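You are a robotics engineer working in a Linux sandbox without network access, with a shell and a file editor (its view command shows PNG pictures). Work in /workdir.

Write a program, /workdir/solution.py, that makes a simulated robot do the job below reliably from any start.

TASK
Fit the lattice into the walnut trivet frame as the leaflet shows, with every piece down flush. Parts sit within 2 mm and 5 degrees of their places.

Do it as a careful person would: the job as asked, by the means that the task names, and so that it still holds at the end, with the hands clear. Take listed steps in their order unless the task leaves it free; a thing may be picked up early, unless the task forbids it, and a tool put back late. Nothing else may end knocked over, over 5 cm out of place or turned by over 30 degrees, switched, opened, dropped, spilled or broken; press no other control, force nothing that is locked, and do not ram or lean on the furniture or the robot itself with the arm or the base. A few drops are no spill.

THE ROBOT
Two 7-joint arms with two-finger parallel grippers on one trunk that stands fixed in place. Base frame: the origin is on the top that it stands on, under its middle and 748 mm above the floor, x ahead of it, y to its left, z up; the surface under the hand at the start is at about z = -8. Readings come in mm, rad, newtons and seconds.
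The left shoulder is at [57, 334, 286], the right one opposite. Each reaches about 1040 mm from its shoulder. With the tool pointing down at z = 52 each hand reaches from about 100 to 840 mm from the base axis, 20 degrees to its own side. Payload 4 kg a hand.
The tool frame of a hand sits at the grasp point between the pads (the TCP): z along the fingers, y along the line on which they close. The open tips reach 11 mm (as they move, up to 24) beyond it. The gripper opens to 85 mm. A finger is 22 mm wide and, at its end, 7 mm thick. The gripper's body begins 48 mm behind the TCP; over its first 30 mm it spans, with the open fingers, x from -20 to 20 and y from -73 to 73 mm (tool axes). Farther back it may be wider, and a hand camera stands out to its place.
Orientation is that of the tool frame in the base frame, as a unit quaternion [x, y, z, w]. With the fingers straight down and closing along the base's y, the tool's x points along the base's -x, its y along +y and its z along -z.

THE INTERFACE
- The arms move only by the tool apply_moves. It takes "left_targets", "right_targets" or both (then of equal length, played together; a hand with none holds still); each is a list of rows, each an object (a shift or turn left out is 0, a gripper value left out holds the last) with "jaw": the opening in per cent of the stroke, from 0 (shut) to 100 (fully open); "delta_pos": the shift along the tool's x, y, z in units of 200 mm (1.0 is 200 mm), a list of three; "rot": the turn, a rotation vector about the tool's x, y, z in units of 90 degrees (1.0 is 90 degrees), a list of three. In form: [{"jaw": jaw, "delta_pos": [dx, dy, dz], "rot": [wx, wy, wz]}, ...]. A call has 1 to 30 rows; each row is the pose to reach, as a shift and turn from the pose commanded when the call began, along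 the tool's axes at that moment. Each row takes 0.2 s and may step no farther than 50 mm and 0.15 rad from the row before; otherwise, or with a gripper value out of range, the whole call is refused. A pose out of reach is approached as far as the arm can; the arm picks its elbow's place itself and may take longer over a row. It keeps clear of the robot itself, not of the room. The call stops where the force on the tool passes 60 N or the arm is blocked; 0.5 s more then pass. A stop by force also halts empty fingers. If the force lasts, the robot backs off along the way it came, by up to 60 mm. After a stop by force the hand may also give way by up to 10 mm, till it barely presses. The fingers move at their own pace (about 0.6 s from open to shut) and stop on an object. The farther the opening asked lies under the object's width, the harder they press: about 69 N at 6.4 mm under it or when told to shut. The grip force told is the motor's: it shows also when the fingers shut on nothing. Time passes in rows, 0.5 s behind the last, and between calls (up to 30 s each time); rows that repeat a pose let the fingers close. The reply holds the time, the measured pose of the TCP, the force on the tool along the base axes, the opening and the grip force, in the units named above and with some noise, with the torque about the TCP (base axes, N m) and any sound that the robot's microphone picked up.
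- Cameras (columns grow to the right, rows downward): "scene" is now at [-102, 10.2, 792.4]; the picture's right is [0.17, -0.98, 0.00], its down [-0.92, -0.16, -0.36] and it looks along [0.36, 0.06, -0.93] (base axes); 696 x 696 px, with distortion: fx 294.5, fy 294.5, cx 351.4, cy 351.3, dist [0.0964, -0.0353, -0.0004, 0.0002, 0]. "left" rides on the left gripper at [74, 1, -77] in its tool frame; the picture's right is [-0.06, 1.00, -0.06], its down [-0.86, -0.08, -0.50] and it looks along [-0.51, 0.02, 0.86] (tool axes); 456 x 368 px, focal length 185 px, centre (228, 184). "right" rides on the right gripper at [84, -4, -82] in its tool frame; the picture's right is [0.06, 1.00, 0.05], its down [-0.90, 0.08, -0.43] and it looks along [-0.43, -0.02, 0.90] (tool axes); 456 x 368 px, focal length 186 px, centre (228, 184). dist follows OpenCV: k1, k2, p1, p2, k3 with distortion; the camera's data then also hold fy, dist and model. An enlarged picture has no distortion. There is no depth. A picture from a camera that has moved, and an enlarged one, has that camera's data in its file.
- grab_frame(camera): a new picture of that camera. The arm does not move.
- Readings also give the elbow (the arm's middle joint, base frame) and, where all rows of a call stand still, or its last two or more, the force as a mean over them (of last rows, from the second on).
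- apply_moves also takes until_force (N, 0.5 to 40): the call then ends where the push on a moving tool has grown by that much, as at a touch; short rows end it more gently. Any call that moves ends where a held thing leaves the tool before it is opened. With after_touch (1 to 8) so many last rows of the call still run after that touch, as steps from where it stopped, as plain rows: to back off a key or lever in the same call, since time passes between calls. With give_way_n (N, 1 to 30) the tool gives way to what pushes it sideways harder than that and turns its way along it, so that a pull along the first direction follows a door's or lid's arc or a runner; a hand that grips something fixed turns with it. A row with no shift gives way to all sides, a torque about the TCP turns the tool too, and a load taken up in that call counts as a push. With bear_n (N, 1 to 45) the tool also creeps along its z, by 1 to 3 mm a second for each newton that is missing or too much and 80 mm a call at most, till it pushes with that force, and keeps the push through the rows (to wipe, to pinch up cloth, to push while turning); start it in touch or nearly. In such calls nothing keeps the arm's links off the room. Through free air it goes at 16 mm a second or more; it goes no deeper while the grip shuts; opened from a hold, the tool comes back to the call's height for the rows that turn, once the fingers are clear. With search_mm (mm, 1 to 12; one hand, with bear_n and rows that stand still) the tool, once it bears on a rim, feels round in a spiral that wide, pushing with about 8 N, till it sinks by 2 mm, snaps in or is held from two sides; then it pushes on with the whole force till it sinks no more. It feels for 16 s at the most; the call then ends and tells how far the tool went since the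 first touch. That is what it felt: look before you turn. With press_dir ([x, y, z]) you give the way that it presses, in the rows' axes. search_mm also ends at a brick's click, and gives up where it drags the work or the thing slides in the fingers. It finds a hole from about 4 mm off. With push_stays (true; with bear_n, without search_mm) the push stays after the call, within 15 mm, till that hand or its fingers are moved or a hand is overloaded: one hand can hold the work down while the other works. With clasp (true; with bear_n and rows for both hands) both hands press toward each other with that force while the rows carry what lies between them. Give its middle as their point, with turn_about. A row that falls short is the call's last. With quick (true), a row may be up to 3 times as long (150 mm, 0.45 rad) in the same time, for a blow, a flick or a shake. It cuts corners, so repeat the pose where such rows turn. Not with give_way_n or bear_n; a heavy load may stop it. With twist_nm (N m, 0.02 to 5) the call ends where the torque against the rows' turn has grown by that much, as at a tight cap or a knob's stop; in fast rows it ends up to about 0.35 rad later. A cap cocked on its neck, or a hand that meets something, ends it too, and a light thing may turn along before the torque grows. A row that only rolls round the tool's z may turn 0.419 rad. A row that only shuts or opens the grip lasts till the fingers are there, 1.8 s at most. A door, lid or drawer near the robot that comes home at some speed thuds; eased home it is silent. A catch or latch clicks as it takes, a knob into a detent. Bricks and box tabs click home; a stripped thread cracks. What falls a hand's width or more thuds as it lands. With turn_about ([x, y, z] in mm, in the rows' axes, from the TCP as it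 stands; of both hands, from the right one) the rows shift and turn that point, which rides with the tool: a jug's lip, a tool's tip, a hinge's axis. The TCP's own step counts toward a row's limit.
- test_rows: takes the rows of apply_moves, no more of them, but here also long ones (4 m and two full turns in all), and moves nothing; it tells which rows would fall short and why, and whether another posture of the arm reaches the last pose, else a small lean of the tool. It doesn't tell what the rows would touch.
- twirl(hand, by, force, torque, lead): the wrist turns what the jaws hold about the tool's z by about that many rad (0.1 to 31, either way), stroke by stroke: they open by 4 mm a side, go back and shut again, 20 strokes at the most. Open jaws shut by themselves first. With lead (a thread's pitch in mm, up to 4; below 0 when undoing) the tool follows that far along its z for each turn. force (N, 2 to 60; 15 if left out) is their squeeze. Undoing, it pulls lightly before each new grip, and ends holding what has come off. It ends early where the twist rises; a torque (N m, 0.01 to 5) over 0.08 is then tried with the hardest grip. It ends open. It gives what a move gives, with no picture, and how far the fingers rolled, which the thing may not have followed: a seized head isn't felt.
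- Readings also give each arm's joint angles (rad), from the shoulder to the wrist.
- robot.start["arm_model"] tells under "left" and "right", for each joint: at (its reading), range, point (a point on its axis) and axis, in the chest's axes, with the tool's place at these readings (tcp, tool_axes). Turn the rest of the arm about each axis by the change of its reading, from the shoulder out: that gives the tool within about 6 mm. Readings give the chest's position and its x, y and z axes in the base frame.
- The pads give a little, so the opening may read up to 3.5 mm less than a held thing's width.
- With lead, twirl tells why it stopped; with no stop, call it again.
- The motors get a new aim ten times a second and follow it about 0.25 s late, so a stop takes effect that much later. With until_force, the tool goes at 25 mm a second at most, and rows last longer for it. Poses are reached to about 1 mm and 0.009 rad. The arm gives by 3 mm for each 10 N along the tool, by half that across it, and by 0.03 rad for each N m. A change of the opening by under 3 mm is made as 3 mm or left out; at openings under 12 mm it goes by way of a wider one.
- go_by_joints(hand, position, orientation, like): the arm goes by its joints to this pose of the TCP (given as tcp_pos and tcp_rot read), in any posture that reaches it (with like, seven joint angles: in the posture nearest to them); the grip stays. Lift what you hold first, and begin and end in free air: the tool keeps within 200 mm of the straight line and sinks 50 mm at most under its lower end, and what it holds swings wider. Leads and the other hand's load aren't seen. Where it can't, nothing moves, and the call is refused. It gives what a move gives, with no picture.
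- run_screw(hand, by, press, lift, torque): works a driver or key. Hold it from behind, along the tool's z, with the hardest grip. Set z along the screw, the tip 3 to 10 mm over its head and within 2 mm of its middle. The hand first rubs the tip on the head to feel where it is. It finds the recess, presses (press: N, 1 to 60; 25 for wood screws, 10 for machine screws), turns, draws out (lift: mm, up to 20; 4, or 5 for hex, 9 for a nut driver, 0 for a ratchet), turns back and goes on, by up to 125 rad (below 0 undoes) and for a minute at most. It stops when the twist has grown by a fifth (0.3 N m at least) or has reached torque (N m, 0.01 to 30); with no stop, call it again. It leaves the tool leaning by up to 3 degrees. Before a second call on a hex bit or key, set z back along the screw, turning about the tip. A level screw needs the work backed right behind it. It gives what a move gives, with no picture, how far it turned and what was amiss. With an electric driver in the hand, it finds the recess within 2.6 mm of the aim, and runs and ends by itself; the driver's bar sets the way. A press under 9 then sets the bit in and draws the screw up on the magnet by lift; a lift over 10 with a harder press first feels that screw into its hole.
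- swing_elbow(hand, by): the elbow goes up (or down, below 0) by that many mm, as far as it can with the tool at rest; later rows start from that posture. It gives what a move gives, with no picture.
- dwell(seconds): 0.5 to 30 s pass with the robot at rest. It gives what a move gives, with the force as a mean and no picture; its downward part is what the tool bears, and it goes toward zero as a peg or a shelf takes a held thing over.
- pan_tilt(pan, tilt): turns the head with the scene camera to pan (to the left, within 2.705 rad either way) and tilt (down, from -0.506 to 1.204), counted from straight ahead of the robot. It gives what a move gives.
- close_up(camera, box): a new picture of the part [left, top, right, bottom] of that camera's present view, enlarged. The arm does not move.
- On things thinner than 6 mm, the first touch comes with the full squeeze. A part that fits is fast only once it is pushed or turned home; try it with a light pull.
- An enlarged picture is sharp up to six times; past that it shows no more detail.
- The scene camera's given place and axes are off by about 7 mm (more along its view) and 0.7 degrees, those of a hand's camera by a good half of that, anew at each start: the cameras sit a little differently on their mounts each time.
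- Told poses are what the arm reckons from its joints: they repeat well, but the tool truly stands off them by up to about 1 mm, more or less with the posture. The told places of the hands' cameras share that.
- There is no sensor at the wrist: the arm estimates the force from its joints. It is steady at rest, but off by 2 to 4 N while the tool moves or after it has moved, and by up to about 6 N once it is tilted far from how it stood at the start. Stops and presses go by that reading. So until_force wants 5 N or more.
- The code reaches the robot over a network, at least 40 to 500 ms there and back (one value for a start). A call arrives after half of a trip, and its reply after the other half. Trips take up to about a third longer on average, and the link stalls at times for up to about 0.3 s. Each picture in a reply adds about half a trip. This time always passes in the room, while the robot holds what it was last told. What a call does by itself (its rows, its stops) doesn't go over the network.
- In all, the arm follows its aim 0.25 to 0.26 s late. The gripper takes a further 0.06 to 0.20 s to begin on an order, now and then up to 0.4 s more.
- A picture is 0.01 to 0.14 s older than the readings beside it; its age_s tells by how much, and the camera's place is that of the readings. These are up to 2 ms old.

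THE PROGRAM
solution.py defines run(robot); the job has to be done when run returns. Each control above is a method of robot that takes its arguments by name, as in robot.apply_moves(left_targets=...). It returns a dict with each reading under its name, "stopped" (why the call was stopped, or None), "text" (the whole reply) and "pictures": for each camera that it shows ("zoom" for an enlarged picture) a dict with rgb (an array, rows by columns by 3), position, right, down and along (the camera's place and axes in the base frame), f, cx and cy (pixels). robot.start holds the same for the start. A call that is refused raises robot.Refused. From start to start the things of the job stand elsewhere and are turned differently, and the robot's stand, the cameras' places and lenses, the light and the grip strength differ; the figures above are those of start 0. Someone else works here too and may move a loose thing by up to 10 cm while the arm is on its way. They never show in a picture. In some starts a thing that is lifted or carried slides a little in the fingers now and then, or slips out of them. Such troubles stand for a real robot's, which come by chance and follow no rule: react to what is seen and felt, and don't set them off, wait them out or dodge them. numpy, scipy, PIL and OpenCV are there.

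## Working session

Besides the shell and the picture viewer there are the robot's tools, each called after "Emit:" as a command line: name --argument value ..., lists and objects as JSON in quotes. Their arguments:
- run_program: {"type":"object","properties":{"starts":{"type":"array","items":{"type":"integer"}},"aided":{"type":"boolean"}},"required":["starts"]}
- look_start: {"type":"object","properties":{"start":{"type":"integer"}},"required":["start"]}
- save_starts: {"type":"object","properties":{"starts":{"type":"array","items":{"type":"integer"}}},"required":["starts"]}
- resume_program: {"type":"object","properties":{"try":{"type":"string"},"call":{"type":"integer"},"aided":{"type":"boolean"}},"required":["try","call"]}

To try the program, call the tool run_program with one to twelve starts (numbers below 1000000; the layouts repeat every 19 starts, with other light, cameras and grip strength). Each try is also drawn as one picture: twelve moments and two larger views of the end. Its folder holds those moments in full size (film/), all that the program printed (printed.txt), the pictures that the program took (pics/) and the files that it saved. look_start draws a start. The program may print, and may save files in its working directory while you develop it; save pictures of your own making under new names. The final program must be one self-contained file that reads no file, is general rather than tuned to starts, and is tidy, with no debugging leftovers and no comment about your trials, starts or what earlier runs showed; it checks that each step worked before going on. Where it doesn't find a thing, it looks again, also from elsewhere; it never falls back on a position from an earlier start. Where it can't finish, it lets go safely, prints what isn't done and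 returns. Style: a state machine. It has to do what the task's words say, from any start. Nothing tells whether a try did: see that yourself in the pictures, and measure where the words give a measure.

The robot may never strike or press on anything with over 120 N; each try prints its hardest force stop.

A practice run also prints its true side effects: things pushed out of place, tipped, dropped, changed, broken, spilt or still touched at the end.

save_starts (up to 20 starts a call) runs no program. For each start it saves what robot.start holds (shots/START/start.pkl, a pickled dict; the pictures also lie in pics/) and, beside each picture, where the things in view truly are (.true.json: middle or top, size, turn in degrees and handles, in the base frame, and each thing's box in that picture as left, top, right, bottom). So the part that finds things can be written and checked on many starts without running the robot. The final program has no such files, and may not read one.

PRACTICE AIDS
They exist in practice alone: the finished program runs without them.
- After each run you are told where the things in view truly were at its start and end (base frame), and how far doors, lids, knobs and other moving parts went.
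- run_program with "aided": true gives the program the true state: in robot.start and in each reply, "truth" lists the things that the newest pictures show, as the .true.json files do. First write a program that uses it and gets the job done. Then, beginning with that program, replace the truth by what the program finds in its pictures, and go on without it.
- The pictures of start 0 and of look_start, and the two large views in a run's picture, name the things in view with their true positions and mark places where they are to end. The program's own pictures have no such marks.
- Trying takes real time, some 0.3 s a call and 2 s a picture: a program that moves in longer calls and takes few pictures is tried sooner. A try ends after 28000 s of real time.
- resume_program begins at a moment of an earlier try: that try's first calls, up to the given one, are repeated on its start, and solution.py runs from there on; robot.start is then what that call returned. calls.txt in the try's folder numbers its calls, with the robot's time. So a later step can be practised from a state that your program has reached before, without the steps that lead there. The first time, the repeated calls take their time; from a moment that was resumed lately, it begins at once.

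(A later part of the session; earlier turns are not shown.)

Emit:
run_program --starts '[50007,50026,50014,50015,50016,50017,50018,50021,50023,50024,50025,50022]' --aided false

```text
start 50007: the program ran to its end; ended at 1366 s after 875 calls; force stops 0; side effects: none; picture: runs/035_start50007/film.png
truly, at the start (base frame, mm): long lattice strip middle [115.0, 109.0, 1.0], turned 24.0 degrees; long lattice strip middle [319.0, 335.0, 9.0], turned 84.0 degrees; long lattice strip middle [361.0, 260.0, 9.0], turned 85.0 degrees; long lattice strip middle [411.0, 256.0, 9.0], turned 85.0 degrees; cherry corner brace middle [123.0, -225.0, 1.0], turned 106.0 degrees; cherry corner brace middle [339.0, -435.0, 1.0], turned -26.0 degrees; cherry corner brace middle [231.0, -405.0, -6.0], turned -86.0 degrees; cherry corner brace middle [428.0, -200.0, -6.0], turned -49.0 degrees; red notched brace middle [353.0, -146.0, -6.0], turned 7.0 degrees; red notched brace middle [373.0, -322.0, 9.0], turned 91.0 degrees; brace holder middle [318.0, -271.0, -1.0], turned -89.0 degrees; walnut trivet frame middle [334.0, 5.0, 15.0], turned -89.0 degrees; trivet leaflet middle [601.0, -85.0, 121.0], turned -78.0 degrees; strip holder middle [337.0, 263.0, -1.0], turned -95.0 degrees
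truly, at the end (base frame, mm): long lattice strip middle [366.0, 5.0, 17.0], turned -89.0 degrees; long lattice strip middle [304.0, 4.0, 17.0], turned 91.0 degrees; long lattice strip middle [334.0, 35.0, 17.0], turned 1.0 degrees; long lattice strip middle [335.0, -27.0, 17.0], turned 0.0 degrees; cherry corner brace middle [396.0, 67.0, 17.0], turned -44.0 degrees; cherry corner brace middle [397.0, -57.0, 17.0], turned 46.0 degrees; cherry corner brace middle [274.0, -58.0, 17.0], turned -44.0 degrees; cherry corner brace middle [272.0, 65.0, 17.0], turned 46.0 degrees; red notched brace middle [335.0, 4.0, 17.0], turned -134.0 degrees; red notched brace middle [335.0, 4.0, 17.0], turned 136.0 degrees
The far lower strip is in.
The near lower strip is in.
The left upper strip is in.
The right upper strip is in.
The lower red brace is in.
The upper red brace is in.
The far left corner brace is in.
The far right corner brace is in.
The near left corner brace is in.
The near right corner brace is in.
Done: every piece is in and down flush.

start 50026: the program ran to its end; ended at 1238 s after 1195 calls; force stops 0; side effects: none; picture: runs/035_start50026/film.png
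truly, at the start (base frame, mm): long lattice strip middle [115.0, 109.0, 1.0], turned 24.0 degrees; long lattice strip middle [319.0, 335.0, 9.0], turned 84.0 degrees; long lattice strip middle [361.0, 260.0, 9.0], turned 85.0 degrees; long lattice strip middle [411.0, 256.0, 9.0], turned 85.0 degrees; cherry corner brace middle [123.0, -225.0, 1.0], turned 106.0 degrees; cherry corner brace middle [339.0, -435.0, 1.0], turned -26.0 degrees; cherry corner brace middle [229.0, -404.0, -6.0], turned -85.0 degrees; cherry corner brace middle [429.0, -200.0, -6.0], turned -50.0 degrees; red notched brace middle [354.0, -148.0, -6.0], turned 8.0 degrees; red notched brace middle [373.0, -322.0, 9.0], turned 91.0 degrees; trivet leaflet middle [601.0, -85.0, 121.0], turned -78.0 degrees; brace holder middle [318.0, -271.0, -1.0], turned -89.0 degrees; walnut trivet frame middle [334.0, 5.0, 15.0], turned -89.0 degrees; strip holder middle [337.0, 263.0, -1.0], turned -95.0 degrees
truly, at the end (base frame, mm): long lattice strip middle [304.0, 5.0, 17.0], turned -89.0 degrees; long lattice strip middle [366.0, 6.0, 17.0], turned 91.0 degrees; long lattice strip middle [336.0, -26.0, 17.0], turned 1.0 degrees; long lattice strip middle [335.0, 36.0, 17.0], turned 1.0 degrees; cherry corner brace middle [396.0, 68.0, 17.0], turned -44.0 degrees; cherry corner brace middle [398.0, -56.0, 17.0], turned 46.0 degrees; cherry corner brace middle [273.0, -57.0, 17.0], turned -45.0 degrees; cherry corner brace middle [272.0, 66.0, 17.0], turned -134.0 degrees; red notched brace middle [335.0, 5.0, 17.0], turned -135.0 degrees; red notched brace middle [335.0, 5.0, 17.0], turned 136.0 degrees
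PICK: the part slipped out of the fingers
PICK: the part slipped out of the fingers
PICK: the part slipped out of the fingers
The far lower strip is in.
The near lower strip is in.
The left upper strip is in.
The right upper strip is in.
The lower red brace is in.
The upper red brace is in.
The far left corner brace is in.
The far right corner brace is in.
The near left corner brace is in.
The near right corner brace is in.
The near right corner brace is in.
The near right corner brace is in.
Done: every piece is in and down flush.

start 50014: the program ran to its end; ended at 899 s after 855 calls; force stops 0; side effects: none; picture: runs/035_start50014/film.png
truly, at the start (base frame, mm): long lattice strip middle [246.0, 378.0, 14.0], turned 169.0 degrees; long lattice strip middle [336.0, 549.0, 15.0], turned -167.0 degrees; long lattice strip middle [482.0, 410.0, 19.0], turned 62.0 degrees; long lattice strip middle [529.0, 384.0, 19.0], turned 62.0 degrees; cherry corner brace middle [218.0, 39.0, 2.0], turned 94.0 degrees; cherry corner brace middle [364.0, -298.0, 2.0], turned -173.0 degrees; cherry corner brace middle [528.0, -137.0, 2.0], turned 147.0 degrees; cherry corner brace middle [192.0, -109.0, 9.0], turned 46.0 degrees; red notched brace middle [547.0, 128.0, 2.0], turned -113.0 degrees; red notched brace middle [424.0, -182.0, 19.0], turned 86.0 degrees; walnut trivet frame middle [382.0, 130.0, 25.0], turned -94.0 degrees; brace holder middle [369.0, -122.0, 8.0], turned -94.0 degrees; strip holder middle [458.0, 423.0, 8.0], turned -118.0 degrees; trivet leaflet middle [696.0, 148.0, 132.0], turned -93.0 degrees
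truly, at the end (base frame, mm): 
The far lower strip is in.
The near lower strip is in.
The left upper strip is in.
The right upper strip is in.
The lower red brace is in.
The upper red brace is in.
The far left corner brace is in.
The far right corner brace is in.
The near left corner brace is in.
The near right corner brace is in.
Done: every piece is in and down flush.

start 50015: the program ran to its end; ended at 732 s after 630 calls; force stops 0; side effects: none; picture: runs/035_start50015/film.png
truly, at the start (base frame, mm): long lattice strip middle [-1.0, 515.0, 3.0], turned -65.0 degrees; long lattice strip middle [401.0, 628.0, -4.0], turned 91.0 degrees; long lattice strip middle [300.0, 558.0, 12.0], turned 95.0 degrees; long lattice strip middle [352.0, 563.0, 12.0], turned 95.0 degrees; cherry corner brace middle [146.0, 43.0, 3.0], turned 128.0 degrees; cherry corner brace middle [501.0, -161.0, 3.0], turned -105.0 degrees; cherry corner brace middle [186.0, -45.0, 3.0], turned 67.0 degrees; cherry corner brace middle [63.0, -128.0, 3.0], turned 47.0 degrees; red notched brace middle [427.0, -105.0, 3.0], turned 97.0 degrees; red notched brace middle [357.0, -65.0, 12.0], turned 98.0 degrees; brace holder middle [292.0, -19.0, 1.0], turned -82.0 degrees; walnut trivet frame middle [286.0, 243.0, 18.0], turned -85.0 degrees; strip holder middle [274.0, 556.0, 1.0], turned -85.0 degrees; trivet leaflet middle [563.0, 304.0, 120.0], turned -90.0 degrees
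truly, at the end (base frame, mm): long lattice strip middle [319.0, 247.0, 21.0], turned 95.0 degrees; long lattice strip middle [254.0, 241.0, 21.0], turned 95.0 degrees; long lattice strip middle [284.0, 276.0, 21.0], turned 5.0 degrees; long lattice strip middle [289.0, 211.0, 21.0], turned -175.0 degrees; cherry corner brace middle [216.0, 303.0, 21.0], turned 50.0 degrees; cherry corner brace middle [346.0, 315.0, 21.0], turned -40.0 degrees; cherry corner brace middle [357.0, 184.0, 21.0], turned 50.0 degrees; cherry corner brace middle [227.0, 173.0, 21.0], turned 140.0 degrees; red notched brace middle [286.0, 244.0, 21.0], turned 141.0 degrees; red notched brace middle [287.0, 245.0, 21.0], turned 49.0 degrees; strip holder middle [274.0, 556.0, 1.0], turned -85.0 degrees; trivet leaflet middle [563.0, 304.0, 120.0], turned -90.0 degrees
The far lower strip is in.
The near lower strip is in.
The left upper strip is in.
The right upper strip is in.
The lower red brace is in.
The upper red brace is in.
The far left corner brace is in.
The far right corner brace is in.
The near left corner brace is in.
The near right corner brace is in.
Done: every piece is in and down flush.

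start 50016: the program ran to its end; ended at 1073 s after 1191 calls; force stops 1, the hardest at 60 N; side effects: none; picture: runs/035_start50016/film.png
truly, at the start (base frame, mm): long lattice strip middle [199.0, 254.0, 2.0], turned 130.0 degrees; long lattice strip middle [228.0, 164.0, 2.0], turned 176.0 degrees; long lattice strip middle [342.0, -198.0, 10.0], turned 85.0 degrees; long lattice strip middle [388.0, -202.0, 10.0], turned 85.0 degrees; cherry corner brace middle [432.0, -197.0, -4.0], turned 103.0 degrees; cherry corner brace middle [293.0, -367.0, 2.0], turned 140.0 degrees; cherry corner brace middle [499.0, -98.0, -4.0], turned 101.0 degrees; cherry corner brace middle [154.0, -230.0, 2.0], turned -93.0 degrees; red notched brace middle [496.0, -198.0, 2.0], turned 161.0 degrees; red notched brace middle [343.0, 350.0, 10.0], turned -93.0 degrees; walnut trivet frame middle [369.0, 18.0, 15.0], turned -95.0 degrees; trivet leaflet middle [676.0, -27.0, 126.0], turned -95.0 degrees; strip holder middle [318.0, -197.0, 0.0], turned -95.0 degrees; brace holder middle [392.0, 299.0, 0.0], turned 87.0 degrees
truly, at the end (base frame, mm): long lattice strip middle [340.0, 20.0, 18.0], turned 85.0 degrees; long lattice strip middle [397.0, 15.0, 18.0], turned 85.0 degrees; long lattice strip middle [366.0, -11.0, 18.0], turned 175.0 degrees; long lattice strip middle [371.0, 47.0, 18.0], turned 175.0 degrees; cherry corner brace middle [316.0, 80.0, 18.0], turned 40.0 degrees; cherry corner brace middle [422.0, -45.0, 18.0], turned -140.0 degrees; cherry corner brace middle [306.0, -35.0, 18.0], turned 131.0 degrees; cherry corner brace middle [431.0, 70.0, 18.0], turned 131.0 degrees; red notched brace middle [369.0, 17.0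, 18.0], turned 130.0 degrees; red notched brace middle [369.0, 17.0, 18.0], turned -140.0 degrees
The far lower strip is in.
The near lower strip is in.
The left upper strip is in.
The right upper strip is in.
The lower red brace is in.
INSERT: the part slipped out of the fingers
The upper red brace is in.
The far left corner brace is in.
The far right corner brace is in.
HAND_OVER: the part slipped out of the fingers
The near left corner brace is in.
PICK: the fingers didn't close on the part
PICK: the fingers didn't close on the part
PICK: the fingers didn't close on the part
The near right corner brace is in.
Done: every piece is in and down flush.

start 50017: the program ran to its end; ended at 925 s after 677 calls; force stops 0; side effects: none; picture: runs/035_start50017/film.png
truly, at the start (base frame, mm): long lattice strip middle [350.0, 458.0, 7.0], turned -1.0 degrees; long lattice strip middle [614.0, 368.0, 17.0], turned -43.0 degrees; long lattice strip middle [670.0, 286.0, 17.0], turned 60.0 degrees; long lattice strip middle [716.0, 259.0, 17.0], turned 60.0 degrees; cherry corner brace middle [82.0, 150.0, 7.0], turned -139.0 degrees; cherry corner brace middle [268.0, 276.0, 7.0], turned 61.0 degrees; cherry corner brace middle [167.0, 113.0, 7.0], turned 33.0 degrees; cherry corner brace middle [147.0, -152.0, 17.0], turned -141.0 degrees; red notched brace middle [312.0, -100.0, 7.0], turned 105.0 degrees; red notched brace middle [105.0, -188.0, 17.0], turned 115.0 degrees; trivet leaflet middle [528.0, -163.0, 123.0], turned -141.0 degrees; walnut trivet frame middle [385.0, 137.0, 23.0], turned -139.0 degrees; brace holder middle [152.0, -71.0, 5.0], turned -140.0 degrees; strip holder middle [646.0, 300.0, 5.0], turned -120.0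 degrees
truly, at the end (base frame, mm): long lattice strip middle [407.0, 112.0, 25.0], turned -139.0 degrees; long lattice strip middle [364.0, 162.0, 25.0], turned 41.0 degrees; long lattice strip middle [360.0, 115.0, 25.0], turned -49.0 degrees; long lattice strip middle [410.0, 158.0, 25.0], turned 131.0 degrees; cherry corner brace middle [291.0, 144.0, 25.0], turned -94.0 degrees; cherry corner brace middle [379.0, 43.0, 25.0], turned -4.0 degrees; cherry corner brace middle [392.0, 231.0, 25.0], turned -4.0 degrees; cherry corner brace middle [479.0, 130.0, 25.0], turned -94.0 degrees; red notched brace middle [386.0, 137.0, 25.0], turned 86.0 degrees; red notched brace middle [385.0, 137.0, 25.0], turned -4.0 degrees
The far lower strip is in.
The near lower strip is in.
The left upper strip is in.
The right upper strip is in.
The lower red brace is in.
The upper red brace is in.
The far left corner brace is in.
The far right corner brace is in.
The near left corner brace is in.
The near right corner brace is in.
Done: every piece is in and down flush.

start 50018: the program ran to its end; ended at 1002 s after 793 calls; force stops 0; side effects: none; picture: runs/035_start50018/film.png
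truly, at the start (base frame, mm): long lattice strip middle [766.0, 181.0, 0.0], turned -5.0 degrees; long lattice strip middle [690.0, -123.0, 0.0], turned -8.0 degrees; long lattice strip middle [791.0, 28.0, 9.0], turned 2.0 degrees; long lattice strip middle [793.0, -22.0, 9.0], turned 2.0 degrees; cherry corner brace middle [280.0, -112.0, 0.0], turned -105.0 degrees; cherry corner brace middle [349.0, -73.0, 0.0], turned 94.0 degrees; cherry corner brace middle [454.0, 191.0, 0.0], turned -155.0 degrees; cherry corner brace middle [124.0, -9.0, 0.0], turned -47.0 degrees; red notched brace middle [196.0, -198.0, 0.0], turned -65.0 degrees; red notched brace middle [223.0, -15.0, 9.0], turned 3.0 degrees; trivet leaflet middle [464.0, -294.0, 123.0], turned -174.0 degrees; walnut trivet frame middle [515.0, 30.0, 15.0], turned -174.0 degrees; brace holder middle [272.0, 42.0, -1.0], turned -177.0 degrees
truly, at the end (base frame, mm): long lattice strip middle [513.0, 62.0, 17.0], turned 6.0 degrees; long lattice strip middle [520.0, 0.0, 17.0], turned 6.0 degrees; long lattice strip middle [547.0, 35.0, 17.0], turned -84.0 degrees; long lattice strip middle [486.0, 28.0, 17.0], turned 96.0 degrees; cherry corner brace middle [570.0, 99.0, 17.0], turned -39.0 degrees; cherry corner brace middle [584.0, -24.0, 17.0], turned 52.0 degrees; cherry corner brace middle [462.0, -37.0, 17.0], turned -39.0 degrees; cherry corner brace middle [448.0, 86.0, 17.0], turned 51.0 degrees; red notched brace middle [516.0, 31.0, 17.0], turned 52.0 degrees; red notched brace middle [516.0, 31.0, 17.0], turned -39.0 degrees; trivet leaflet middle [464.0, -294.0, 123.0], turned -174.0 degrees
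PICK: the part slipped out of the fingers
The far lower strip is in.
The near lower strip is in.
PICK: the fingers didn't close on the part
The left upper strip is in.
PICK: the fingers didn't close on the part
The right upper strip is in.
The lower red brace is in.
The upper red brace is in.
The far left corner brace is in.
The far right corner brace is in.
The near left corner brace is in.
The near right corner brace is in.
Done: every piece is in and down flush.

start 50021: the program ran to its end; ended at 1056 s after 856 calls; force stops 0; side effects: none; picture: runs/035_start50021/film.png
truly, at the start (base frame, mm): long lattice strip middle [759.0, 154.0, 1.0], turned -106.0 degrees; long lattice strip middle [686.0, -41.0, 2.0], turned 96.0 degrees; long lattice strip middle [845.0, -38.0, 10.0], turned 19.0 degrees; long lattice strip middle [861.0, -84.0, 10.0], turned 19.0 degrees; cherry corner brace middle [364.0, 188.0, 1.0], turned 107.0 degrees; cherry corner brace middle [286.0, 203.0, 1.0], turned 33.0 degrees; cherry corner brace middle [201.0, -231.0, 1.0], turned -54.0 degrees; cherry corner brace middle [385.0, -117.0, 1.0], turned -63.0 degrees; red notched brace middle [79.0, -32.0, 1.0], turned -93.0 degrees; red notched brace middle [191.0, -48.0, 10.0], turned 10.0 degrees; trivet leaflet middle [572.0, -275.0, 134.0], turned -179.0 degrees; walnut trivet frame middle [522.0, 6.0, 15.0], turned -176.0 degrees; brace holder middle [232.0, 12.0, 0.0], turned -170.0 degrees
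truly, at the end (base frame, mm): long lattice strip middle [524.0, -23.0, 18.0], turned -176.0 degrees; long lattice strip middle [520.0, 36.0, 18.0], turned 4.0 degrees; long lattice strip middle [552.0, 9.0, 18.0], turned 94.0 degrees; long lattice strip middle [492.0, 4.0, 18.0], turned 94.0 degrees; cherry corner brace middle [467.0, -57.0, 18.0], turned 139.0 degrees; cherry corner brace middle [585.0, -49.0, 18.0], turned 49.0 degrees; cherry corner brace middle [458.0, 62.0, 18.0], turned 49.0 degrees; cherry corner brace middle [577.0, 71.0, 18.0], turned -41.0 degrees; red notched brace middle [522.0, 7.0, 18.0], turned 139.0 degrees; red notched brace middle [522.0, 7.0, 18.0], turned -131.0 degrees; trivet leaflet middle [572.0, -275.0, 134.0], turned -179.0 degrees
The far lower strip is in.
The near lower strip is in.
The left upper strip is in.
INSERT: the part slipped out of the fingers
The right upper strip is in.
HAND_OVER: the part slipped out of the fingers
The lower red brace is in.
The upper red brace is in.
The far left corner brace is in.
The far right corner brace is in.
PICK: the part slipped out of the fingers
The near left corner brace is in.
The near right corner brace is in.
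Done: every piece is in and down flush.

start 50023: the program ran to its end; ended at 740 s after 667 calls; force stops 0; side effects: none; picture: runs/035_start50023/film.png
truly, at the start (base frame, mm): long lattice strip middle [260.0, -285.0, 14.0], turned 95.0 degrees; long lattice strip middle [311.0, -280.0, 14.0], turned 95.0 degrees; long lattice strip middle [362.0, -276.0, 14.0], turned 95.0 degrees; long lattice strip middle [414.0, -271.0, 14.0], turned 95.0 degrees; cherry corner brace middle [121.0, -199.0, 4.0], turned -25.0 degrees; cherry corner brace middle [263.0, -391.0, 14.0], turned 161.0 degrees; cherry corner brace middle [199.0, -115.0, -2.0], turned 61.0 degrees; cherry corner brace middle [569.0, -291.0, 4.0], turned 77.0 degrees; red notched brace middle [400.0, 384.0, 14.0], turned -16.0 degrees; red notched brace middle [421.0, 239.0, 14.0], turned 108.0 degrees; trivet leaflet middle [631.0, 11.0, 132.0], turned -88.0 degrees; walnut trivet frame middle [359.0, -5.0, 19.0], turned -90.0 degrees; strip holder middle [337.0, -278.0, 3.0], turned -85.0 degrees; brace holder middle [350.0, 272.0, 3.0], turned -72.0 degrees
truly, at the end (base frame, mm): 
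The far lower strip is in.
The near lower strip is in.
The left upper strip is in.
The right upper strip is in.
The lower red brace is in.
The upper red brace is in.
The far left corner brace is in.
The far right corner brace is in.
The near left corner brace is in.
The near right corner brace is in.
Done: every piece is in and down flush.

start 50024: the program ran to its end; ended at 706 s after 747 calls; force stops 0; side effects: none; picture: runs/035_start50024/film.png
truly, at the start (base frame, mm): long lattice strip middle [112.0, 250.0, 15.0], turned -168.0 degrees; long lattice strip middle [555.0, 352.0, 9.0], turned -87.0 degrees; long lattice strip middle [275.0, 322.0, 18.0], turned 110.0 degrees; long lattice strip middle [324.0, 340.0, 18.0], turned 110.0 degrees; cherry corner brace middle [489.0, -133.0, 9.0], turned 157.0 degrees; cherry corner brace middle [292.0, -342.0, 2.0], turned -82.0 degrees; cherry corner brace middle [257.0, -108.0, 21.0], turned 79.0 degrees; cherry corner brace middle [449.0, -327.0, 18.0], turned 95.0 degrees; red notched brace middle [399.0, -437.0, 9.0], turned 35.0 degrees; red notched brace middle [346.0, -264.0, 18.0], turned 6.0 degrees; brace holder middle [386.0, -264.0, 7.0], turned -85.0 degrees; walnut trivet frame middle [375.0, 20.0, 24.0], turned -84.0 degrees; trivet leaflet middle [648.0, 5.0, 136.0], turned -83.0 degrees; strip holder middle [251.0, 313.0, 7.0], turned -70.0 degrees
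truly, at the end (base frame, mm): 
The far lower strip is in.
The near lower strip is in.
The left upper strip is in.
The right upper strip is in.
The lower red brace is in.
The upper red brace is in.
The far left corner brace is in.
The far right corner brace is in.
The near left corner brace is in.
The near right corner brace is in.
Done: every piece is in and down flush.

start 50025: the program ran to its end; ended at 1323 s after 950 calls; force stops 0; side effects: none; picture: runs/035_start50025/film.png
truly, at the start (base frame, mm): long lattice strip middle [272.0, -200.0, 13.0], turned -29.0 degrees; long lattice strip middle [233.0, -106.0, 15.0], turned -178.0 degrees; long lattice strip middle [231.0, -57.0, 15.0], turned -178.0 degrees; long lattice strip middle [229.0, -8.0, 15.0], turned -178.0 degrees; cherry corner brace middle [637.0, 172.0, 0.0], turned 89.0 degrees; cherry corner brace middle [636.0, 30.0, 6.0], turned -93.0 degrees; cherry corner brace middle [630.0, -154.0, 6.0], turned -175.0 degrees; cherry corner brace middle [667.0, 213.0, 6.0], turned -109.0 degrees; red notched brace middle [748.0, 197.0, 6.0], turned 98.0 degrees; red notched brace middle [825.0, 105.0, 15.0], turned -170.0 degrees; trivet leaflet middle [463.0, 366.0, 127.0], turned 0.0 degrees; walnut trivet frame middle [494.0, 66.0, 21.0], turned 4.0 degrees; brace holder middle [784.0, 43.0, 5.0], turned 10.0 degrees; strip holder middle [232.0, -82.0, 5.0], turned 2.0 degrees
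truly, at the end (base frame, mm): 
The far lower strip is in.
The near lower strip is in.
The left upper strip is in.
INSERT: the part slipped out of the fingers
The right upper strip is in.
The lower red brace is in.
The upper red brace is in.
The far left corner brace is in.
The far right corner brace is in.
PICK: the fingers met something on the way down
The near left corner brace is in.
The near right corner brace is in.
Done: every piece is in and down flush.

start 50022: the program ran to its end; ended at 741 s after 662 calls; force stops 0; side effects: none; picture: runs/035_start50022/film.png
truly, at the start (base frame, mm): long lattice strip middle [217.0, 458.0, 16.0], turned 6.0 degrees; long lattice strip middle [227.0, 342.0, 17.0], turned 151.0 degrees; long lattice strip middle [374.0, 426.0, 17.0], turned 87.0 degrees; long lattice strip middle [429.0, 423.0, 17.0], turned 87.0 degrees; cherry corner brace middle [227.0, 117.0, 31.0], turned 74.0 degrees; cherry corner brace middle [442.0, -91.0, 8.0], turned 108.0 degrees; cherry corner brace middle [176.0, 43.0, 8.0], turned -103.0 degrees; cherry corner brace middle [130.0, -162.0, 1.0], turned -37.0 degrees; red notched brace middle [297.0, -292.0, 14.0], turned -95.0 degrees; red notched brace middle [375.0, -204.0, 17.0], turned 93.0 degrees; trivet leaflet middle [645.0, 123.0, 134.0], turned -92.0 degrees; walnut trivet frame middle [354.0, 136.0, 23.0], turned -95.0 degrees; strip holder middle [347.0, 428.0, 6.0], turned -93.0 degrees; brace holder middle [312.0, -152.0, 6.0], turned -87.0 degrees
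truly, at the end (base frame, mm): long lattice strip middle [322.0, 138.0, 26.0], turned -95.0 degrees; long lattice strip middle [388.0, 132.0, 26.0], turned 85.0 degrees; long lattice strip middle [352.0, 102.0, 26.0], turned -5.0 degrees; long lattice strip middle [358.0, 169.0, 26.0], turned -5.0 degrees; cherry corner brace middle [294.0, 208.0, 26.0], turned -140.0 degrees; cherry corner brace middle [427.0, 197.0, 26.0], turned 130.0 degrees; cherry corner brace middle [416.0, 62.0, 26.0], turned -140.0 degrees; cherry corner brace middle [283.0, 74.0, 26.0], turned 130.0 degrees; red notched brace middle [355.0, 135.0, 26.0], turned -50.0 degrees; red notched brace middle [355.0, 136.0, 26.0], turned 40.0 degrees; strip holder middle [347.0, 428.0, 6.0], turned -93.0 degrees
The far lower strip is in.
The near lower strip is in.
The left upper strip is in.
The right upper strip is in.
The lower red brace is in.
The upper red brace is in.
The far left corner brace is in.
The far right corner brace is in.
The near left corner brace is in.
The near right corner brace is in.
Done: every piece is in and down flush.
```

```bash
cd /workdir && echo == 50016; grep -n "stopped" runs/035_start50016/o.txt | cut -c1-300; n=$(grep -n "didn't close" runs/035_start50016/o.txt | head -1 | cut -d: -f1); sed -n "$((n-22)),$((n+50))p" runs/035_start50016/o.txt | cut -c1-260; echo == 50026; sed -n 8,62p runs/035_start50026/o.txt | cut -c1-220; tail -48 runs/035_start50026/o.txt | cut -c1-200
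```

```text
== 50016
108:     go_by_joints ['stopped (right hand): the held thing left the tool; the commanded pose is now the measured one']
187:     go_by_joints ['stopped (left hand): the held thing left the tool; the commanded pose is now the measured one']
221:     apply_moves ['stops so far: 1, the hardest at 60 N', 'stopped in row 1 (left hand): the force on the tool passed its limit at 60 N (the readings are from after the stop); the commanded pose is now the measured one']
264:     apply_moves ['stops so far: 1, the hardest at 60 N', 'stopped in row 2 (left hand): the held thing left the tool; the commanded pose is now the measured one']
HAND_OVER t=690
  114 meet <424.5 -129.1 88.4|56.5 -147.0 -71.1> <13.2 -0.0 -24.8|-0.0 -15.0 0.0> <-25.3 21.6 0.4|-0.1 -126.9 127.0> F [ 0.  1. -1.] w 17.5
  115 load 0.75 1 0.00 <0.4 -0.8 0.2|0.5 1.0 -0.2> F [-0. -2. -0.] w 17.5
  116 both [-0.3 -1.6 -0.2] F [ 0. -1. -0.] w 5.6
INSPECT t=722
  117 load 0.75 1 0.00 <-0.0 -0.3 -0.4|0.3 -0.5 0.5> F [ 0. -1. -0.] w 5.6
INSERT t=722
  118 frame [0.71 0.74 0.72] <-0.3 -0.2 0.0|-0.0 -0.0 0.0> F [-0.  0.  0.] w 5.6
  119 load 0.72 4 0.00 <-0.8 -0.3 -0.7|0.1 -0.8 -0.0> F [-0.  0.  0.] w 5.6
  120 down True <-1.4 0.0 -5.8|0.0 0.0 0.0> <-1.4 -0.1 -6.2|0.2 0.1 0.0> F [1. 1. 1.] w 5.6
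PRESS t=736
  121 press <0.4 0.0 -0.2|-0.2 0.0 0.2> F [ 0. -1.  1.] w 12.9
  122 press <0.8 0.3 -0.1|-0.2 0.0 0.2> F [-1. -0.  1.] w 12.9
  123 frame [0.71 0.76] <-0.2 -0.3 -0.2|0.1 -0.1 -0.1> F [-0. -1. -2.] w 12.9
  124 seated 0.84 -0.10 <-0.4 0.1 -0.0|-0.1 0.0 0.1> F [-0. -1. -2.] w 12.9
CHOOSE t=750
  -> near right corner brace left [381. 243.   4.] cost 8.8 off 0 lean -30 w 18 open 32
PICK t=750
  125 pre 0.84 <0.2 0.1 -0.5|-0.4 0.1 -0.1> F [ 2.  2. -0.] w 32.0
  126 at <-1.0 -0.1 -1.1|0.0 -0.2 0.2> F [1. 3. 1.] w 32.0
     apply_moves ['stops so far: 1, the hardest at 60 N', 'stopped in row 1 (left hand): the force on the tool passed its limit at 60 N (the readings are from after the stop); the commanded pose is now the measured one']
     apply_moves ['stops so far: 1, the hardest at 60 N']
  !! Setback("the fingers didn't close on the part") 
RECOVER t=771
     dwell ['stops so far: 1, the hardest at 60 N']
     apply_moves ['stops so far: 1, the hardest at 60 N']
SURVEY t=774
     go_by_joints ['stops so far: 1, the hardest at 60 N']
     apply_moves ['stops so far: 1, the hardest at 60 N']
  127 survey [0.85 0.79 0.77] 1 F [1. 1. 1.] w 85.1
  parts c[380 233   5]
  cpu 21
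CHOOSE t=778
  -> near right corner brace left [380. 233.   5.] cost 10.2 off 0 lean -30 w 18 open 32
PICK t=778
     apply_moves ['stops so far: 1, the hardest at 60 N']
     go_by_joints ['stops so far: 1, the hardest at 60 N']
  129 pre 0.81 <0.8 0.1 -0.5|-0.3 0.0 -0.1> F [1. 3. 1.] w 32.3
     apply_moves ['stops so far: 1, the hardest at 60 N']
     apply_moves ['stops so far: 1, the hardest at 60 N']
     apply_moves ['stops so far: 1, the hardest at 60 N']
  130 at <-0.4 -0.6 0.7|-0.0 0.0 0.0> F [2. 2. 2.] w 32.7
     apply_moves ['stops so far: 1, the hardest at 60 N']
     apply_moves ['stops so far: 1, the hardest at 60 N']
  !! Setback("the fingers didn't close on the part") 
RECOVER t=827
     dwell ['stops so far: 1, the hardest at 60 N']
     apply_moves ['stops so far: 1, the hardest at 60 N']
SURVEY t=830
     go_by_joints ['stops so far: 1, the hardest at 60 N']
     apply_moves ['stops so far: 1, the hardest at 60 N']
  131 survey [0.85 0.79 0.76] 1 F [-0.  0.  0.] w 85.1
  parts c[381 238   5]
  cpu 20
CHOOSE t=842
  -> near right corner brace left [381. 238.   5.] cost 14.9 off 0 lean -45 w 18 open 32
PICK t=842
     apply_moves ['stops so far: 1, the hardest at 60 N']
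     go_by_joints ['stops so far: 1, the hardest at 60 N']
  133 pre 0.81 <-0.1 0.1 -0.2|-0.6 -0.1 -0.0> F [1. 4. 2.] w 32.3
     apply_moves ['stops so far: 1, the hardest at 60 N']
     apply_moves ['stops so far: 1, the hardest at 60 N']
  134 at <-0.2 -0.6 0.9|-0.2 -0.1 -0.0> F [2. 3. 2.] w 32.3
     apply_moves ['stops so far: 1, the hardest at 60 N', 'stopped in row 2 (left hand): the held thing left the tool; the commanded pose is now the measured one']
     apply_moves ['stops so far: 1, the hardest at 60 N']
  !! Setback("the fingers didn't close on the part") 
RECOVER t=876
     dwell ['stops so far: 1, the hardest at 60 N']
     apply_moves ['stops so far: 1, the hardest at 60 N']
SURVEY t=879
     go_by_joints ['stops so far: 1, the hardest at 60 N']
     apply_moves ['stops so far: 1, the hardest at 60 N']
  135 survey [0.85 0.8  0.77] 1 F [1. 0. 2.] w 85.1
== 50026
  cpu 8
SURVEY t=90
  004 survey [0.8  0.81 0.85] 10 F [-1. -1. -1.] w 85.3
  parts s[362 261   9] s[412 257   9] s[116 110  -1] c[ 124 -224   -1] s[320 336   8] r[ 374 -321    8] r[ 354 -147   -7] c[ 340 -434    0] c[ 430 -200   -7] c[ 229 -404   -7]
  cpu 10
CHOOSE t=90
  -> far lower strip right [116. 110.  -1.] cost 0.2 off 0 lean -0 w 6 open 20
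  cpu 7
PICK t=90
  006 pre 0.88 <1.2 1.4 -0.1|0.1 -0.4 -0.1> F [ 1.  1. -0.] w 20.2
  007 at <0.5 -0.4 0.2|-0.0 0.1 -0.0> F [0. 0. 1.] w 20.2
     apply_moves ['stopped in row 5 (right hand): the held thing left the tool; the commanded pose is now the measured one']
  !! Setback('the part slipped out of the fingers') 
RECOVER t=146
SURVEY t=149
  008 survey [0.78 0.81 0.85] 10 F [ 0.  1. -1.] w 85.0
  parts s[362 261   8] s[412 257   8] c[ 124 -224   -1] s[116 111  -1] s[320 336   8] r[ 374 -321    8] r[ 354 -147   -7] c[ 340 -434    0] c[ 430 -200   -7] c[ 229 -404   -7]
  cpu 11
CHOOSE t=158
  -> far lower strip right [320. 336.   8.] cost 0.7 off -7 lean -15 w 6 open 20
  cpu 7
PICK t=158
  010 pre 0.88 <1.1 -1.1 0.3|-0.5 -0.2 0.1> F [ 2. -2. -1.] w 20.5
  011 at <-0.2 0.0 0.2|-0.0 0.0 0.3> F [1. 1. 2.] w 20.5
     apply_moves ['stopped in row 5 (right hand): the held thing left the tool; the commanded pose is now the measured one']
  !! Setback('the part slipped out of the fingers') 
RECOVER t=206
SURVEY t=209
  012 survey [0.79 0.81 0.84] 10 F [ 2.  1. -1.] w 85.0
  parts s[362 261   8] s[116 111  -1] s[412 257   9] c[ 124 -224   -1] s[305 345   9] r[ 374 -321    8] r[ 354 -147   -7] c[ 340 -434    0] c[ 230 -404   -7] c[ 430 -200   -7]
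  cpu 8
CHOOSE t=217
  -> far lower strip right [116. 111.  -1.] cost 0.9 off 0 lean 0 w 6 open 20
PICK t=217
  014 pre 0.87 <0.5 1.1 0.2|0.1 0.0 -0.1> F [ 0. -0.  2.] w 19.4
  015 at <-0.4 0.3 0.5|-0.0 0.1 -0.1> F [-2. -1.  4.] w 19.4
     apply_moves ['stopped in row 5 (right hand): the held thing left the tool; the commanded pose is now the measured one']
  !! Setback('the part slipped out of the fingers') 
RECOVER t=262
SURVEY t=265
  016 survey [0.78 0.81 0.84] 10 F [ 2. -1.  1.] w 85.0
  parts s[412 257   8] s[120 101  -7] s[362 261   9] c[ 124 -224   -1] s[305 345   9] r[ 374 -321    8] r[ 354 -147   -7] c[ 340 -434    0] c[ 430 -200   -7] c[ 229 -404   -7]
  cpu 11
CHOOSE t=274
  -> far lower strip left [305. 345.   9.] cost 4.7 off 46 lean 15 w 19 open 33
PICK t=274
  018 pre 0.93 <-0.6 0.0 0.8|-0.3 0.0 -0.0> F [-1. -1. -0.] w 32.8
  019 at <0.8 -0.2 3.1|0.0 -0.1 0.2> F [-0. -1.  1.] w 32.8
INSPECT t=317
  020 load 0.90 1 13.26 <0.0 0.2 -0.2|-0.1 -0.1 0.1> F [-1. -0. -2.] w 18.7
HAND_OVER t=317
  021 meet <359.6 168.2 86.2|-24.3 -48.6 144.0> <0.0 -0.0 23.4|-180.0 0.0 0.0> <52.2 -20.9 -0.1|-89.4 -11.6 12.0> F [-1. -0. -2.] w 18.7
  022 load 0.72 5 4.89 <-0.4 -3.3 0.5|0.2 0.2 -0.1> F [-1.  0. -0.] w 18.7
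  023 both [-0.9  1.7  1.1] F [-2. -3.  2.] w 6.1
INSPECT t=351
  139 at <0.1 -0.0 0.4|0.1 0.1 0.1> F [-1.  1.  5.] w 32.8
INSPECT t=1027
  140 load 0.76 1 0.00 <-0.4 -0.1 -0.7|-0.3 2.0 0.4> F [-1. -1. -1.] w 19.1
HAND_OVER t=1027
  141 meet <451.5 -107.3 87.1|43.2 -20.6 6.5> <12.0 -0.0 25.7|173.9 -0.0 -46.6> <-22.4 24.1 -0.1|-18.8 -120.1 119.4> F [-1. -1. -1.] w 19.1
    refused go_by_joints it found no way there; nothing moved
  142 load 0.76 1 0.00 <0.7 -0.3 -0.4|-0.6 -0.2 -0.4> F [-0. -2.  0.] w 19.1
  143 both [ 0.2 -2.5  0.4] F [-1. -3. -1.] w 6.1
INSPECT t=1065
  144 load 0.81 1 0.00 <-0.8 0.2 -1.1|0.0 -0.5 0.0> F [-1. -3. -1.] w 6.1
INSERT t=1065
  145 frame [0.67 0.71 0.73] <-0.7 0.8 0.2|0.1 0.0 0.0> F [-0.  0.  2.] w 6.1
  146 load 0.83 1 0.00 <1.3 -0.1 0.7|-0.2 -0.5 -0.1> F [-0.  0.  2.] w 6.1
  147 down True <-0.3 -0.0 -0.4|0.0 0.0 0.0> <-0.1 -0.1 -0.9|0.1 0.1 0.1> F [-1. -1.  5.] w 6.1
PRESS t=1082
  148 press <0.0 -0.1 -1.3|0.2 -0.3 -0.1> F [-1.  0.  2.] w 13.0
  149 press <0.2 -0.2 -1.5|0.2 -0.3 -0.1> F [-1.  2.  3.] w 13.0
  150 frame [0.77 0.75] <-1.1 1.9 0.9|0.2 0.0 0.0> F [-0.  0. -1.] w 13.0
  151 seated 0.84 0.20 <-0.4 -0.4 0.0|0.1 0.2 -0.4> F [-0.  0. -1.] w 13.0
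CHOOSE t=1097
SURVEY t=1097
  152 survey [0.73 0.73 0.8 ] 1 F [ 2.  1. -1.] w 85.3
  parts c[274 -57  16]
  cpu 13
CHOOSE t=1105
PRESS t=1105
  154 press <0.3 0.1 -1.4|0.1 -0.2 0.2> F [ 0. -0.  2.] w 13.0
  155 press <0.2 -0.1 -1.6|0.2 0.0 0.2> F [-0.  1. -0.] w 13.0
  156 frame [0.8  0.75] <-1.6 1.6 0.7|0.2 -0.1 0.0> F [0. 0. 0.] w 13.0
  157 seated 0.85 0.20 <-0.3 -0.6 0.1|0.1 0.3 -0.5> F [0. 0. 0.] w 13.0
CHOOSE t=1150
SURVEY t=1150
  158 survey [0.73 0.73 0.8 ] 1 F [1. 1. 1.] w 85.3
  parts c[274 -57  16]
  cpu 11
CHOOSE t=1158
PRESS t=1158
  160 press <0.3 0.2 -1.5|0.0 -0.2 0.0> F [-2. -2.  3.] w 13.0
  161 press <0.6 0.1 -1.6|0.0 -0.2 0.0> F [-0.  1.  1.] w 13.0
  162 frame [0.78 0.74] <-1.2 1.8 0.7|0.2 -0.0 -0.0> F [-1.  0. -1.] w 13.0
  163 seated 0.84 0.10 <-0.3 -0.6 0.1|0.1 0.2 -0.6> F [-1.  0. -1.] w 13.0
CHOOSE t=1202
SURVEY t=1202
  164 survey [0.73 0.75 0.81] 0 F [ 1.  1. -1.] w 85.3
  parts 
  cpu 13
CHOOSE t=1210
FINISH t=1210
```

```bash
cd /workdir && sed -n '/^class Scene/,$p' src/30_survey.py
```

```text
class Scene:
    """What is known of the table and the things on it."""

    def __init__(self, kit, frame_pose, views):
        self.plan = self.table_area = self.leaflet = None
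        self.holders, self.loose, self.unconfirmed = [], [], []
        self.table = Table(pose(0.6 * frame_pose[:3, 3]), np.array([400.0, 400.0]))
        self.set_frame(kit, frame_pose)
        self.find_fixtures(views)
        quarters = [frame_pose @ turn(k * np.pi / 2 * EZ) for k in range(4)]
        self.set_frame(kit, min(quarters, key=lambda option: gap(option, self.leaflet.pose)[1]))

    def set_frame(self, kit, frame_pose):
        self.kit, self.seats = kit, leaflet_steps(kit)
        self.jig, self.frame = Body(kit.jig, frame_pose, "jig"), Body(kit.frame, frame_pose, "frame")

    @property
    def fitted(self):
        return [seat.part for seat in self.seats if seat.part]

    @property
    def table_z(self):
        return self.jig.centre[2] - self.kit.rim_height

    def fixtures(self):
        return [self.jig, *self.holders, ARM_FEET, self.leaflet]

    def things(self, without=None):
        return [thing for thing in (*self.fixtures(), *self.loose, *self.fitted) if thing is not without]

    def around(self, body, without=None):
        return [thing for thing in self.things(without or body)
                if thing.distance(body.centre) < body.shape.half.max() + 60]

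    def votes(self, tints, images, height):
        return sum(self.plan.warp(t.view, image, self.table_z + height) for t, image in zip(tints, images))

    def label(self, tints, hidden=()):
        bodies = [(holder, Tints.HOLDER) for holder in self.holders]
        bodies += [(self.jig, Tints.JIG), (self.frame, Tints.FRAME)]
        for tint in tints:
            tint.label(bodies + [(body, Tints.HIDDEN) for body in (ARM_FEET, self.leaflet, *hidden)])
            tint.labels[self.plan.unwarp(tint.view, self.table_area, self.table_z) == 0] = Tints.HIDDEN

    def find_fixtures(self, views):
        tints = [Tints(view, self.jig, self.table) for view in views]
        self.find_table(tints)
        self.find_leaflet(views, tints)
        self.find_holders(views, tints)

    def find_table(self, tints):
        """Lays a rectangle round the green top."""
        self.plan = Plan(SURROUNDINGS, 2.5)
        green = np.uint8(self.votes(tints, [t.vote(t.green) for t in tints], 0) > 0.5)
        green = cv2.morphologyEx(green, cv2.MORPH_OPEN, np.ones((9, 9), np.uint8))
        _, labels, stats, _ = cv2.connectedComponentsWithStats(cv2.dilate(green, np.ones((41, 41), np.uint8)))
        green[labels != 1 + stats[1:, cv2.CC_STAT_AREA].argmax()] = 0
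        middle, size, degrees = cv2.minAreaRect(cv2.findNonZero(green))
        yaw, half = np.radians(degrees + 90 * (size[0] < size[1])), self.plan.grain * np.sort(size)[::-1] / 2
        self.table = Table(pose((*self.plan.place(*middle), self.table_z)) @ turn(yaw * EZ), half)
        self.plan = Plan(self.table.spots(1, 1), 2.5)
        self.table_area = np.uint8(self.table.holds(self.plan.cells(self.table_z), 10))

    def find_leaflet(self, views, tints):
        """Finds the side of the table that shows the most paper, and there the leaflet's lower edge."""
        paper = [t.vote(~t.green & ~(t.dark_grey() & (t.values[0] < 0.12))) for t in tints]
        image = np.clip(self.votes(tints, paper, 0), -1, 1) * self.table_area
        broad = cv2.erode(np.uint8(image > 0.5), np.ones((21, 21), np.uint8)) > 0
        if apply(inv(self.table.pose), self.plan.cells(self.table_z)[broad])[:, 1].sum() < 0:
            self.table.pose = self.table.pose @ turn(np.pi * EZ)
        yaws, found = heading(self.table.pose) + np.radians(np.arange(-35, 36, 2.5)), []
        for width in range(370, 471, 15):
            def pattern(x, y):
                inside = (abs(x) < width / 2) & (y > 0)
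                return np.where(inside, 1, -1) * (abs(x) < 255) * (abs(y) < 25)
            found.append((*self.plan.match(image, pattern, 262, yaws, cv2.TM_CCORR), width))
        _, place, yaw, width = max(found, key=lambda item: item[0])
        start = Body(leaflet_shape(width), pose((*place, self.table_z)) @ turn(yaw * EZ), "leaflet")
        fit = Fit(start, views, spread((10, 10, 1), (0.1, 0.1, 3)), scale_doubt=0.04).refine(10, 8, 5, 3, 2)
        self.leaflet = Body(leaflet_shape(width * fit.scale), fit.body.pose, "leaflet")

    def find_holders(self, views, tints):
        self.holders = []
        doubt = spread((5, 5, 0.5), (0.1, 0.1, 3))
        shapes = list(self.kit.holders)
        while shapes:
            self.label(tints)
            image = np.clip(self.votes(tints, [t.vote(t.dark_grey()) for t in tints], 9), -1, 1)
            image[self.table_area == 0] = -1
            fits = []
            for shape in shapes:
                def pattern(x, y):
                    outside = np.maximum(abs(x) - shape.half[0], abs(y) - shape.half[1])
                    return np.where(outside < 0, 1, -1) * (outside < 12)
                _, place, yaw = self.plan.match(image, pattern, 175, np.radians(np.arange(0, 180, 3)), cv2.TM_CCORR)
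                for extra in (0, np.pi / 2):
                    start = Body(shape, pose((*place, self.table_z)) @ turn((yaw + extra) * EZ), "holder")
                    fits.append(Fit(start, views, doubt, [self.jig]).align(8, 4).refine(3, 2, 1))
            best = max(fits, key=Fit.support)
            if best.support() < 0.3:
                break
            self.holders.append(best.body)
            shapes.remove(best.body.shape)

    def take_stock(self, views):
        """Checks the seats in their order and finds the loose parts; tells whether it is sure of every part."""
        entered, due = [], True
        for seat in self.seats:
            if seat.part or due:
                start = seat.part or Body(self.kit.parts[seat.kind], self.frame.pose @ seat.pose, seat.kind)
                others = [part for part in {self.frame, *self.fitted, *entered} if part is not start]
                fit = Fit(start, views, spread((1, 1, 3), (1, 3, 1)), others).refine(2.5, 1.5, 1.0)
                due = fit.support() > (0.45 if seat.part else 0.65)
                if not due or gap(start.pose, fit.body.pose)[0] > 2.0:
                    seat.part = None
                entered += [seat.part or fit.body] * due
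        supports, parts = self.find_parts(views, entered), list(entered)
        for part in sorted(supports, key=supports.get, reverse=True):
            wanted = part.kind in kinds_of(self.seats) - kinds_of(parts) or supports[part] > 0.82
            distinct = all(other.distance(part.centre) > 1 for other in parts)
            if wanted and distinct and count_at(self.unconfirmed, part) < (3 if supports[part] > SURE else 1):
                parts.append(part)
        self.loose = [part for part in parts if part not in self.fitted]
        return not kinds_of(self.seats) - kinds_of(part for part in parts if supports.get(part, 1.0) > SURE)

    def refit(self, part, views):
        """Fits a part again that should still rest where it was, with its notches on either side."""
        upright = np.abs(part.pose[2, :3])
        doubt = spread(3 - 2 * upright, 1 + 2 * upright)
        fit = Fit(part, views, doubt, self.around(part), [FIXED, spread(1, 0.08)]).align(4, 2).refine(2, 1)
        over = turn(np.pi * (notch_evidence(fit) < -1) * EX)
        return Fit(part.at(fit.body.pose @ over), fit.views, doubt, fit.others, FIXED).refine(1, 0.6)

    def strays(self):
        """The loose parts that lie in the way of the lattice."""
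        inner = (Kit.INNER + 8) * self.kit.scale
        return [part for part in self.loose if not any(seat.has_entered(self.frame.pose, part) for seat in self.seats)
                and np.abs(apply(inv(self.frame.pose) @ part.pose, part.shape.points)[:, :2]).max(1).min() < inner]

    def find_parts(self, views, known):
        """What may be parts, apart from the known ones, and how well the views bear each out."""
        tints = [Tints(view, self.jig, self.table) for view in views]
        self.label(tints, known)
        evidence = [tint.wood() for tint in tints]
        redness = [tint.relative_to(Tints.HOLDER, (0.02, 0, 0))[0] for tint in tints]
        heights = np.arange(3.0, 52.0, 6.0)
        unsearched, supports, best = self.table_area.copy(), {}, None
        for _ in range(45):
            if best is None:
                soft = [cv2.GaussianBlur(image, (0, 0), 1.6) for image in evidence]
                stack = np.array([self.votes(tints, soft, height) for height in heights])
                best = cv2.GaussianBlur(np.maximum(stack.max(0), 0), (0, 0), 2.0)
            _, score, _, cell = cv2.minMaxLoc(best * unsearched)
            if score < 0.3:
                break
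            cv2.circle(unsearched, cell, 6, 0, -1)
            seed = np.append(self.plan.place(*cell), self.table_z + heights[stack[:, cell[1], cell[0]].argmax()])
            if fit := self.part_at(seed, views, tints, soft, redness, known):
                supports[fit.body] = end_support(fit)
                if supports[fit.body] > SURE:
                    known, best = [*known, fit.body], None
                    for tint, image in zip(tints, evidence):
                        Body(Shape([fit.body.corners(1.5)]), np.eye(4)).paint(tint.view, image, -0.1)
        return supports

    def part_at(self, seed, views, tints, soft, redness, known):
        """Lays a bar of a part's length through the seed, then fits the part that has its colour."""
        def sample(images, points):
            return np.array([cv2.remap(image, np.float32(t.view.project(points)[0]), None, cv2.INTER_LINEAR)
                             for t, image in zip(tints, images)])

        def line(bars, half):
            yaw, pitch = bars[:, 3], bars[:, 4]
            along = np.stack([np.cos(yaw) * np.cos(pitch), np.sin(yaw) * np.cos(pitch), -np.sin(pitch)], 1)
            return bars[:, None, :3] + np.linspace(2 - half, half - 2, int(half / 2))[:, None] * along[:, None]

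        def lay(half):
            bars = np.c_[seed + random.normal(0, (2, 2, 4), (2000, 3)), random.uniform(0, np.pi, 2000),
                         random.normal(0, 6 / half, 2000) * random.integers(0, 2, 2000)]
            bars[:, :3] = line(bars, half)[np.arange(2000), random.integers(0, int(half / 2), 2000)]
            for noise in (3.0, 2.0, 1.5, 1.0, 0.6, 0.0):
                points = line(bars, half)
                score = sample(soft, points).sum(0).mean(1) - 0.5 * np.abs(bars[:, 4]) - 0.003 * bars[:, 2]
                score -= np.maximum(self.table_z + 2 - points[..., 2].min(1), 0)
                bars = np.tile(bars[np.argsort(-score)[:12]], (40, 1))
                bars[12:] += noise * random.normal(0, (1, 1, 1, 1.5 / half, 1.5 / half), (468, 5))
            return bars[:1]

        def colour(bar, half):
            points = line(bar, half)
            wood = sample(soft, points) > 0.4
            red = np.median(sample(redness, points)[wood]) if wood.any() else 0.0
            return ("strip", "cherry", "red")[int(red > 0.125) + int(red > 0.45)], wood.any(0).mean()

        random = np.random.default_rng(0)
        half = self.kit.parts["red"].half[0]
        kind, cover = colour(bar := lay(half), half)
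        if kind == "strip":
            half = self.kit.parts[kind].half[0]
            cover = colour(bar := lay(half), half)[1]
        if cover < 0.3:
            return None
        x, y, z, yaw, pitch = bar[0]
        guess = Body(self.kit.parts[kind], pose((x, y, z)) @ turn(yaw * EZ) @ turn(pitch * EY), kind)
        others = [thing for thing in (*self.fixtures(), *known) if thing.distance(guess.centre) < half + 60]
        fits = [fit_part(guess, views, others)]
        if fits[0].support() < 0.72:
            fits += [fit_part(guess, views, others, (-45, 0, 45, 90), 7.0), fit_part(fits[0].body, views, others)]
        fit = max(fits, key=Fit.support)
        core = apply(fit.body.pose, block(np.linspace(-0.9, 0.9, 9) * half, (0,), (-4, 0, 4)))
        buried = max((np.mean(thing.distance(core) < -0.3) for thing in others), default=0.0)
        sunk = fit.body.corners()[:, 2].min() < self.table_z - 5
        return fit if end_support(fit) > 0.5 and buried < 0.3 and not sunk else None
```

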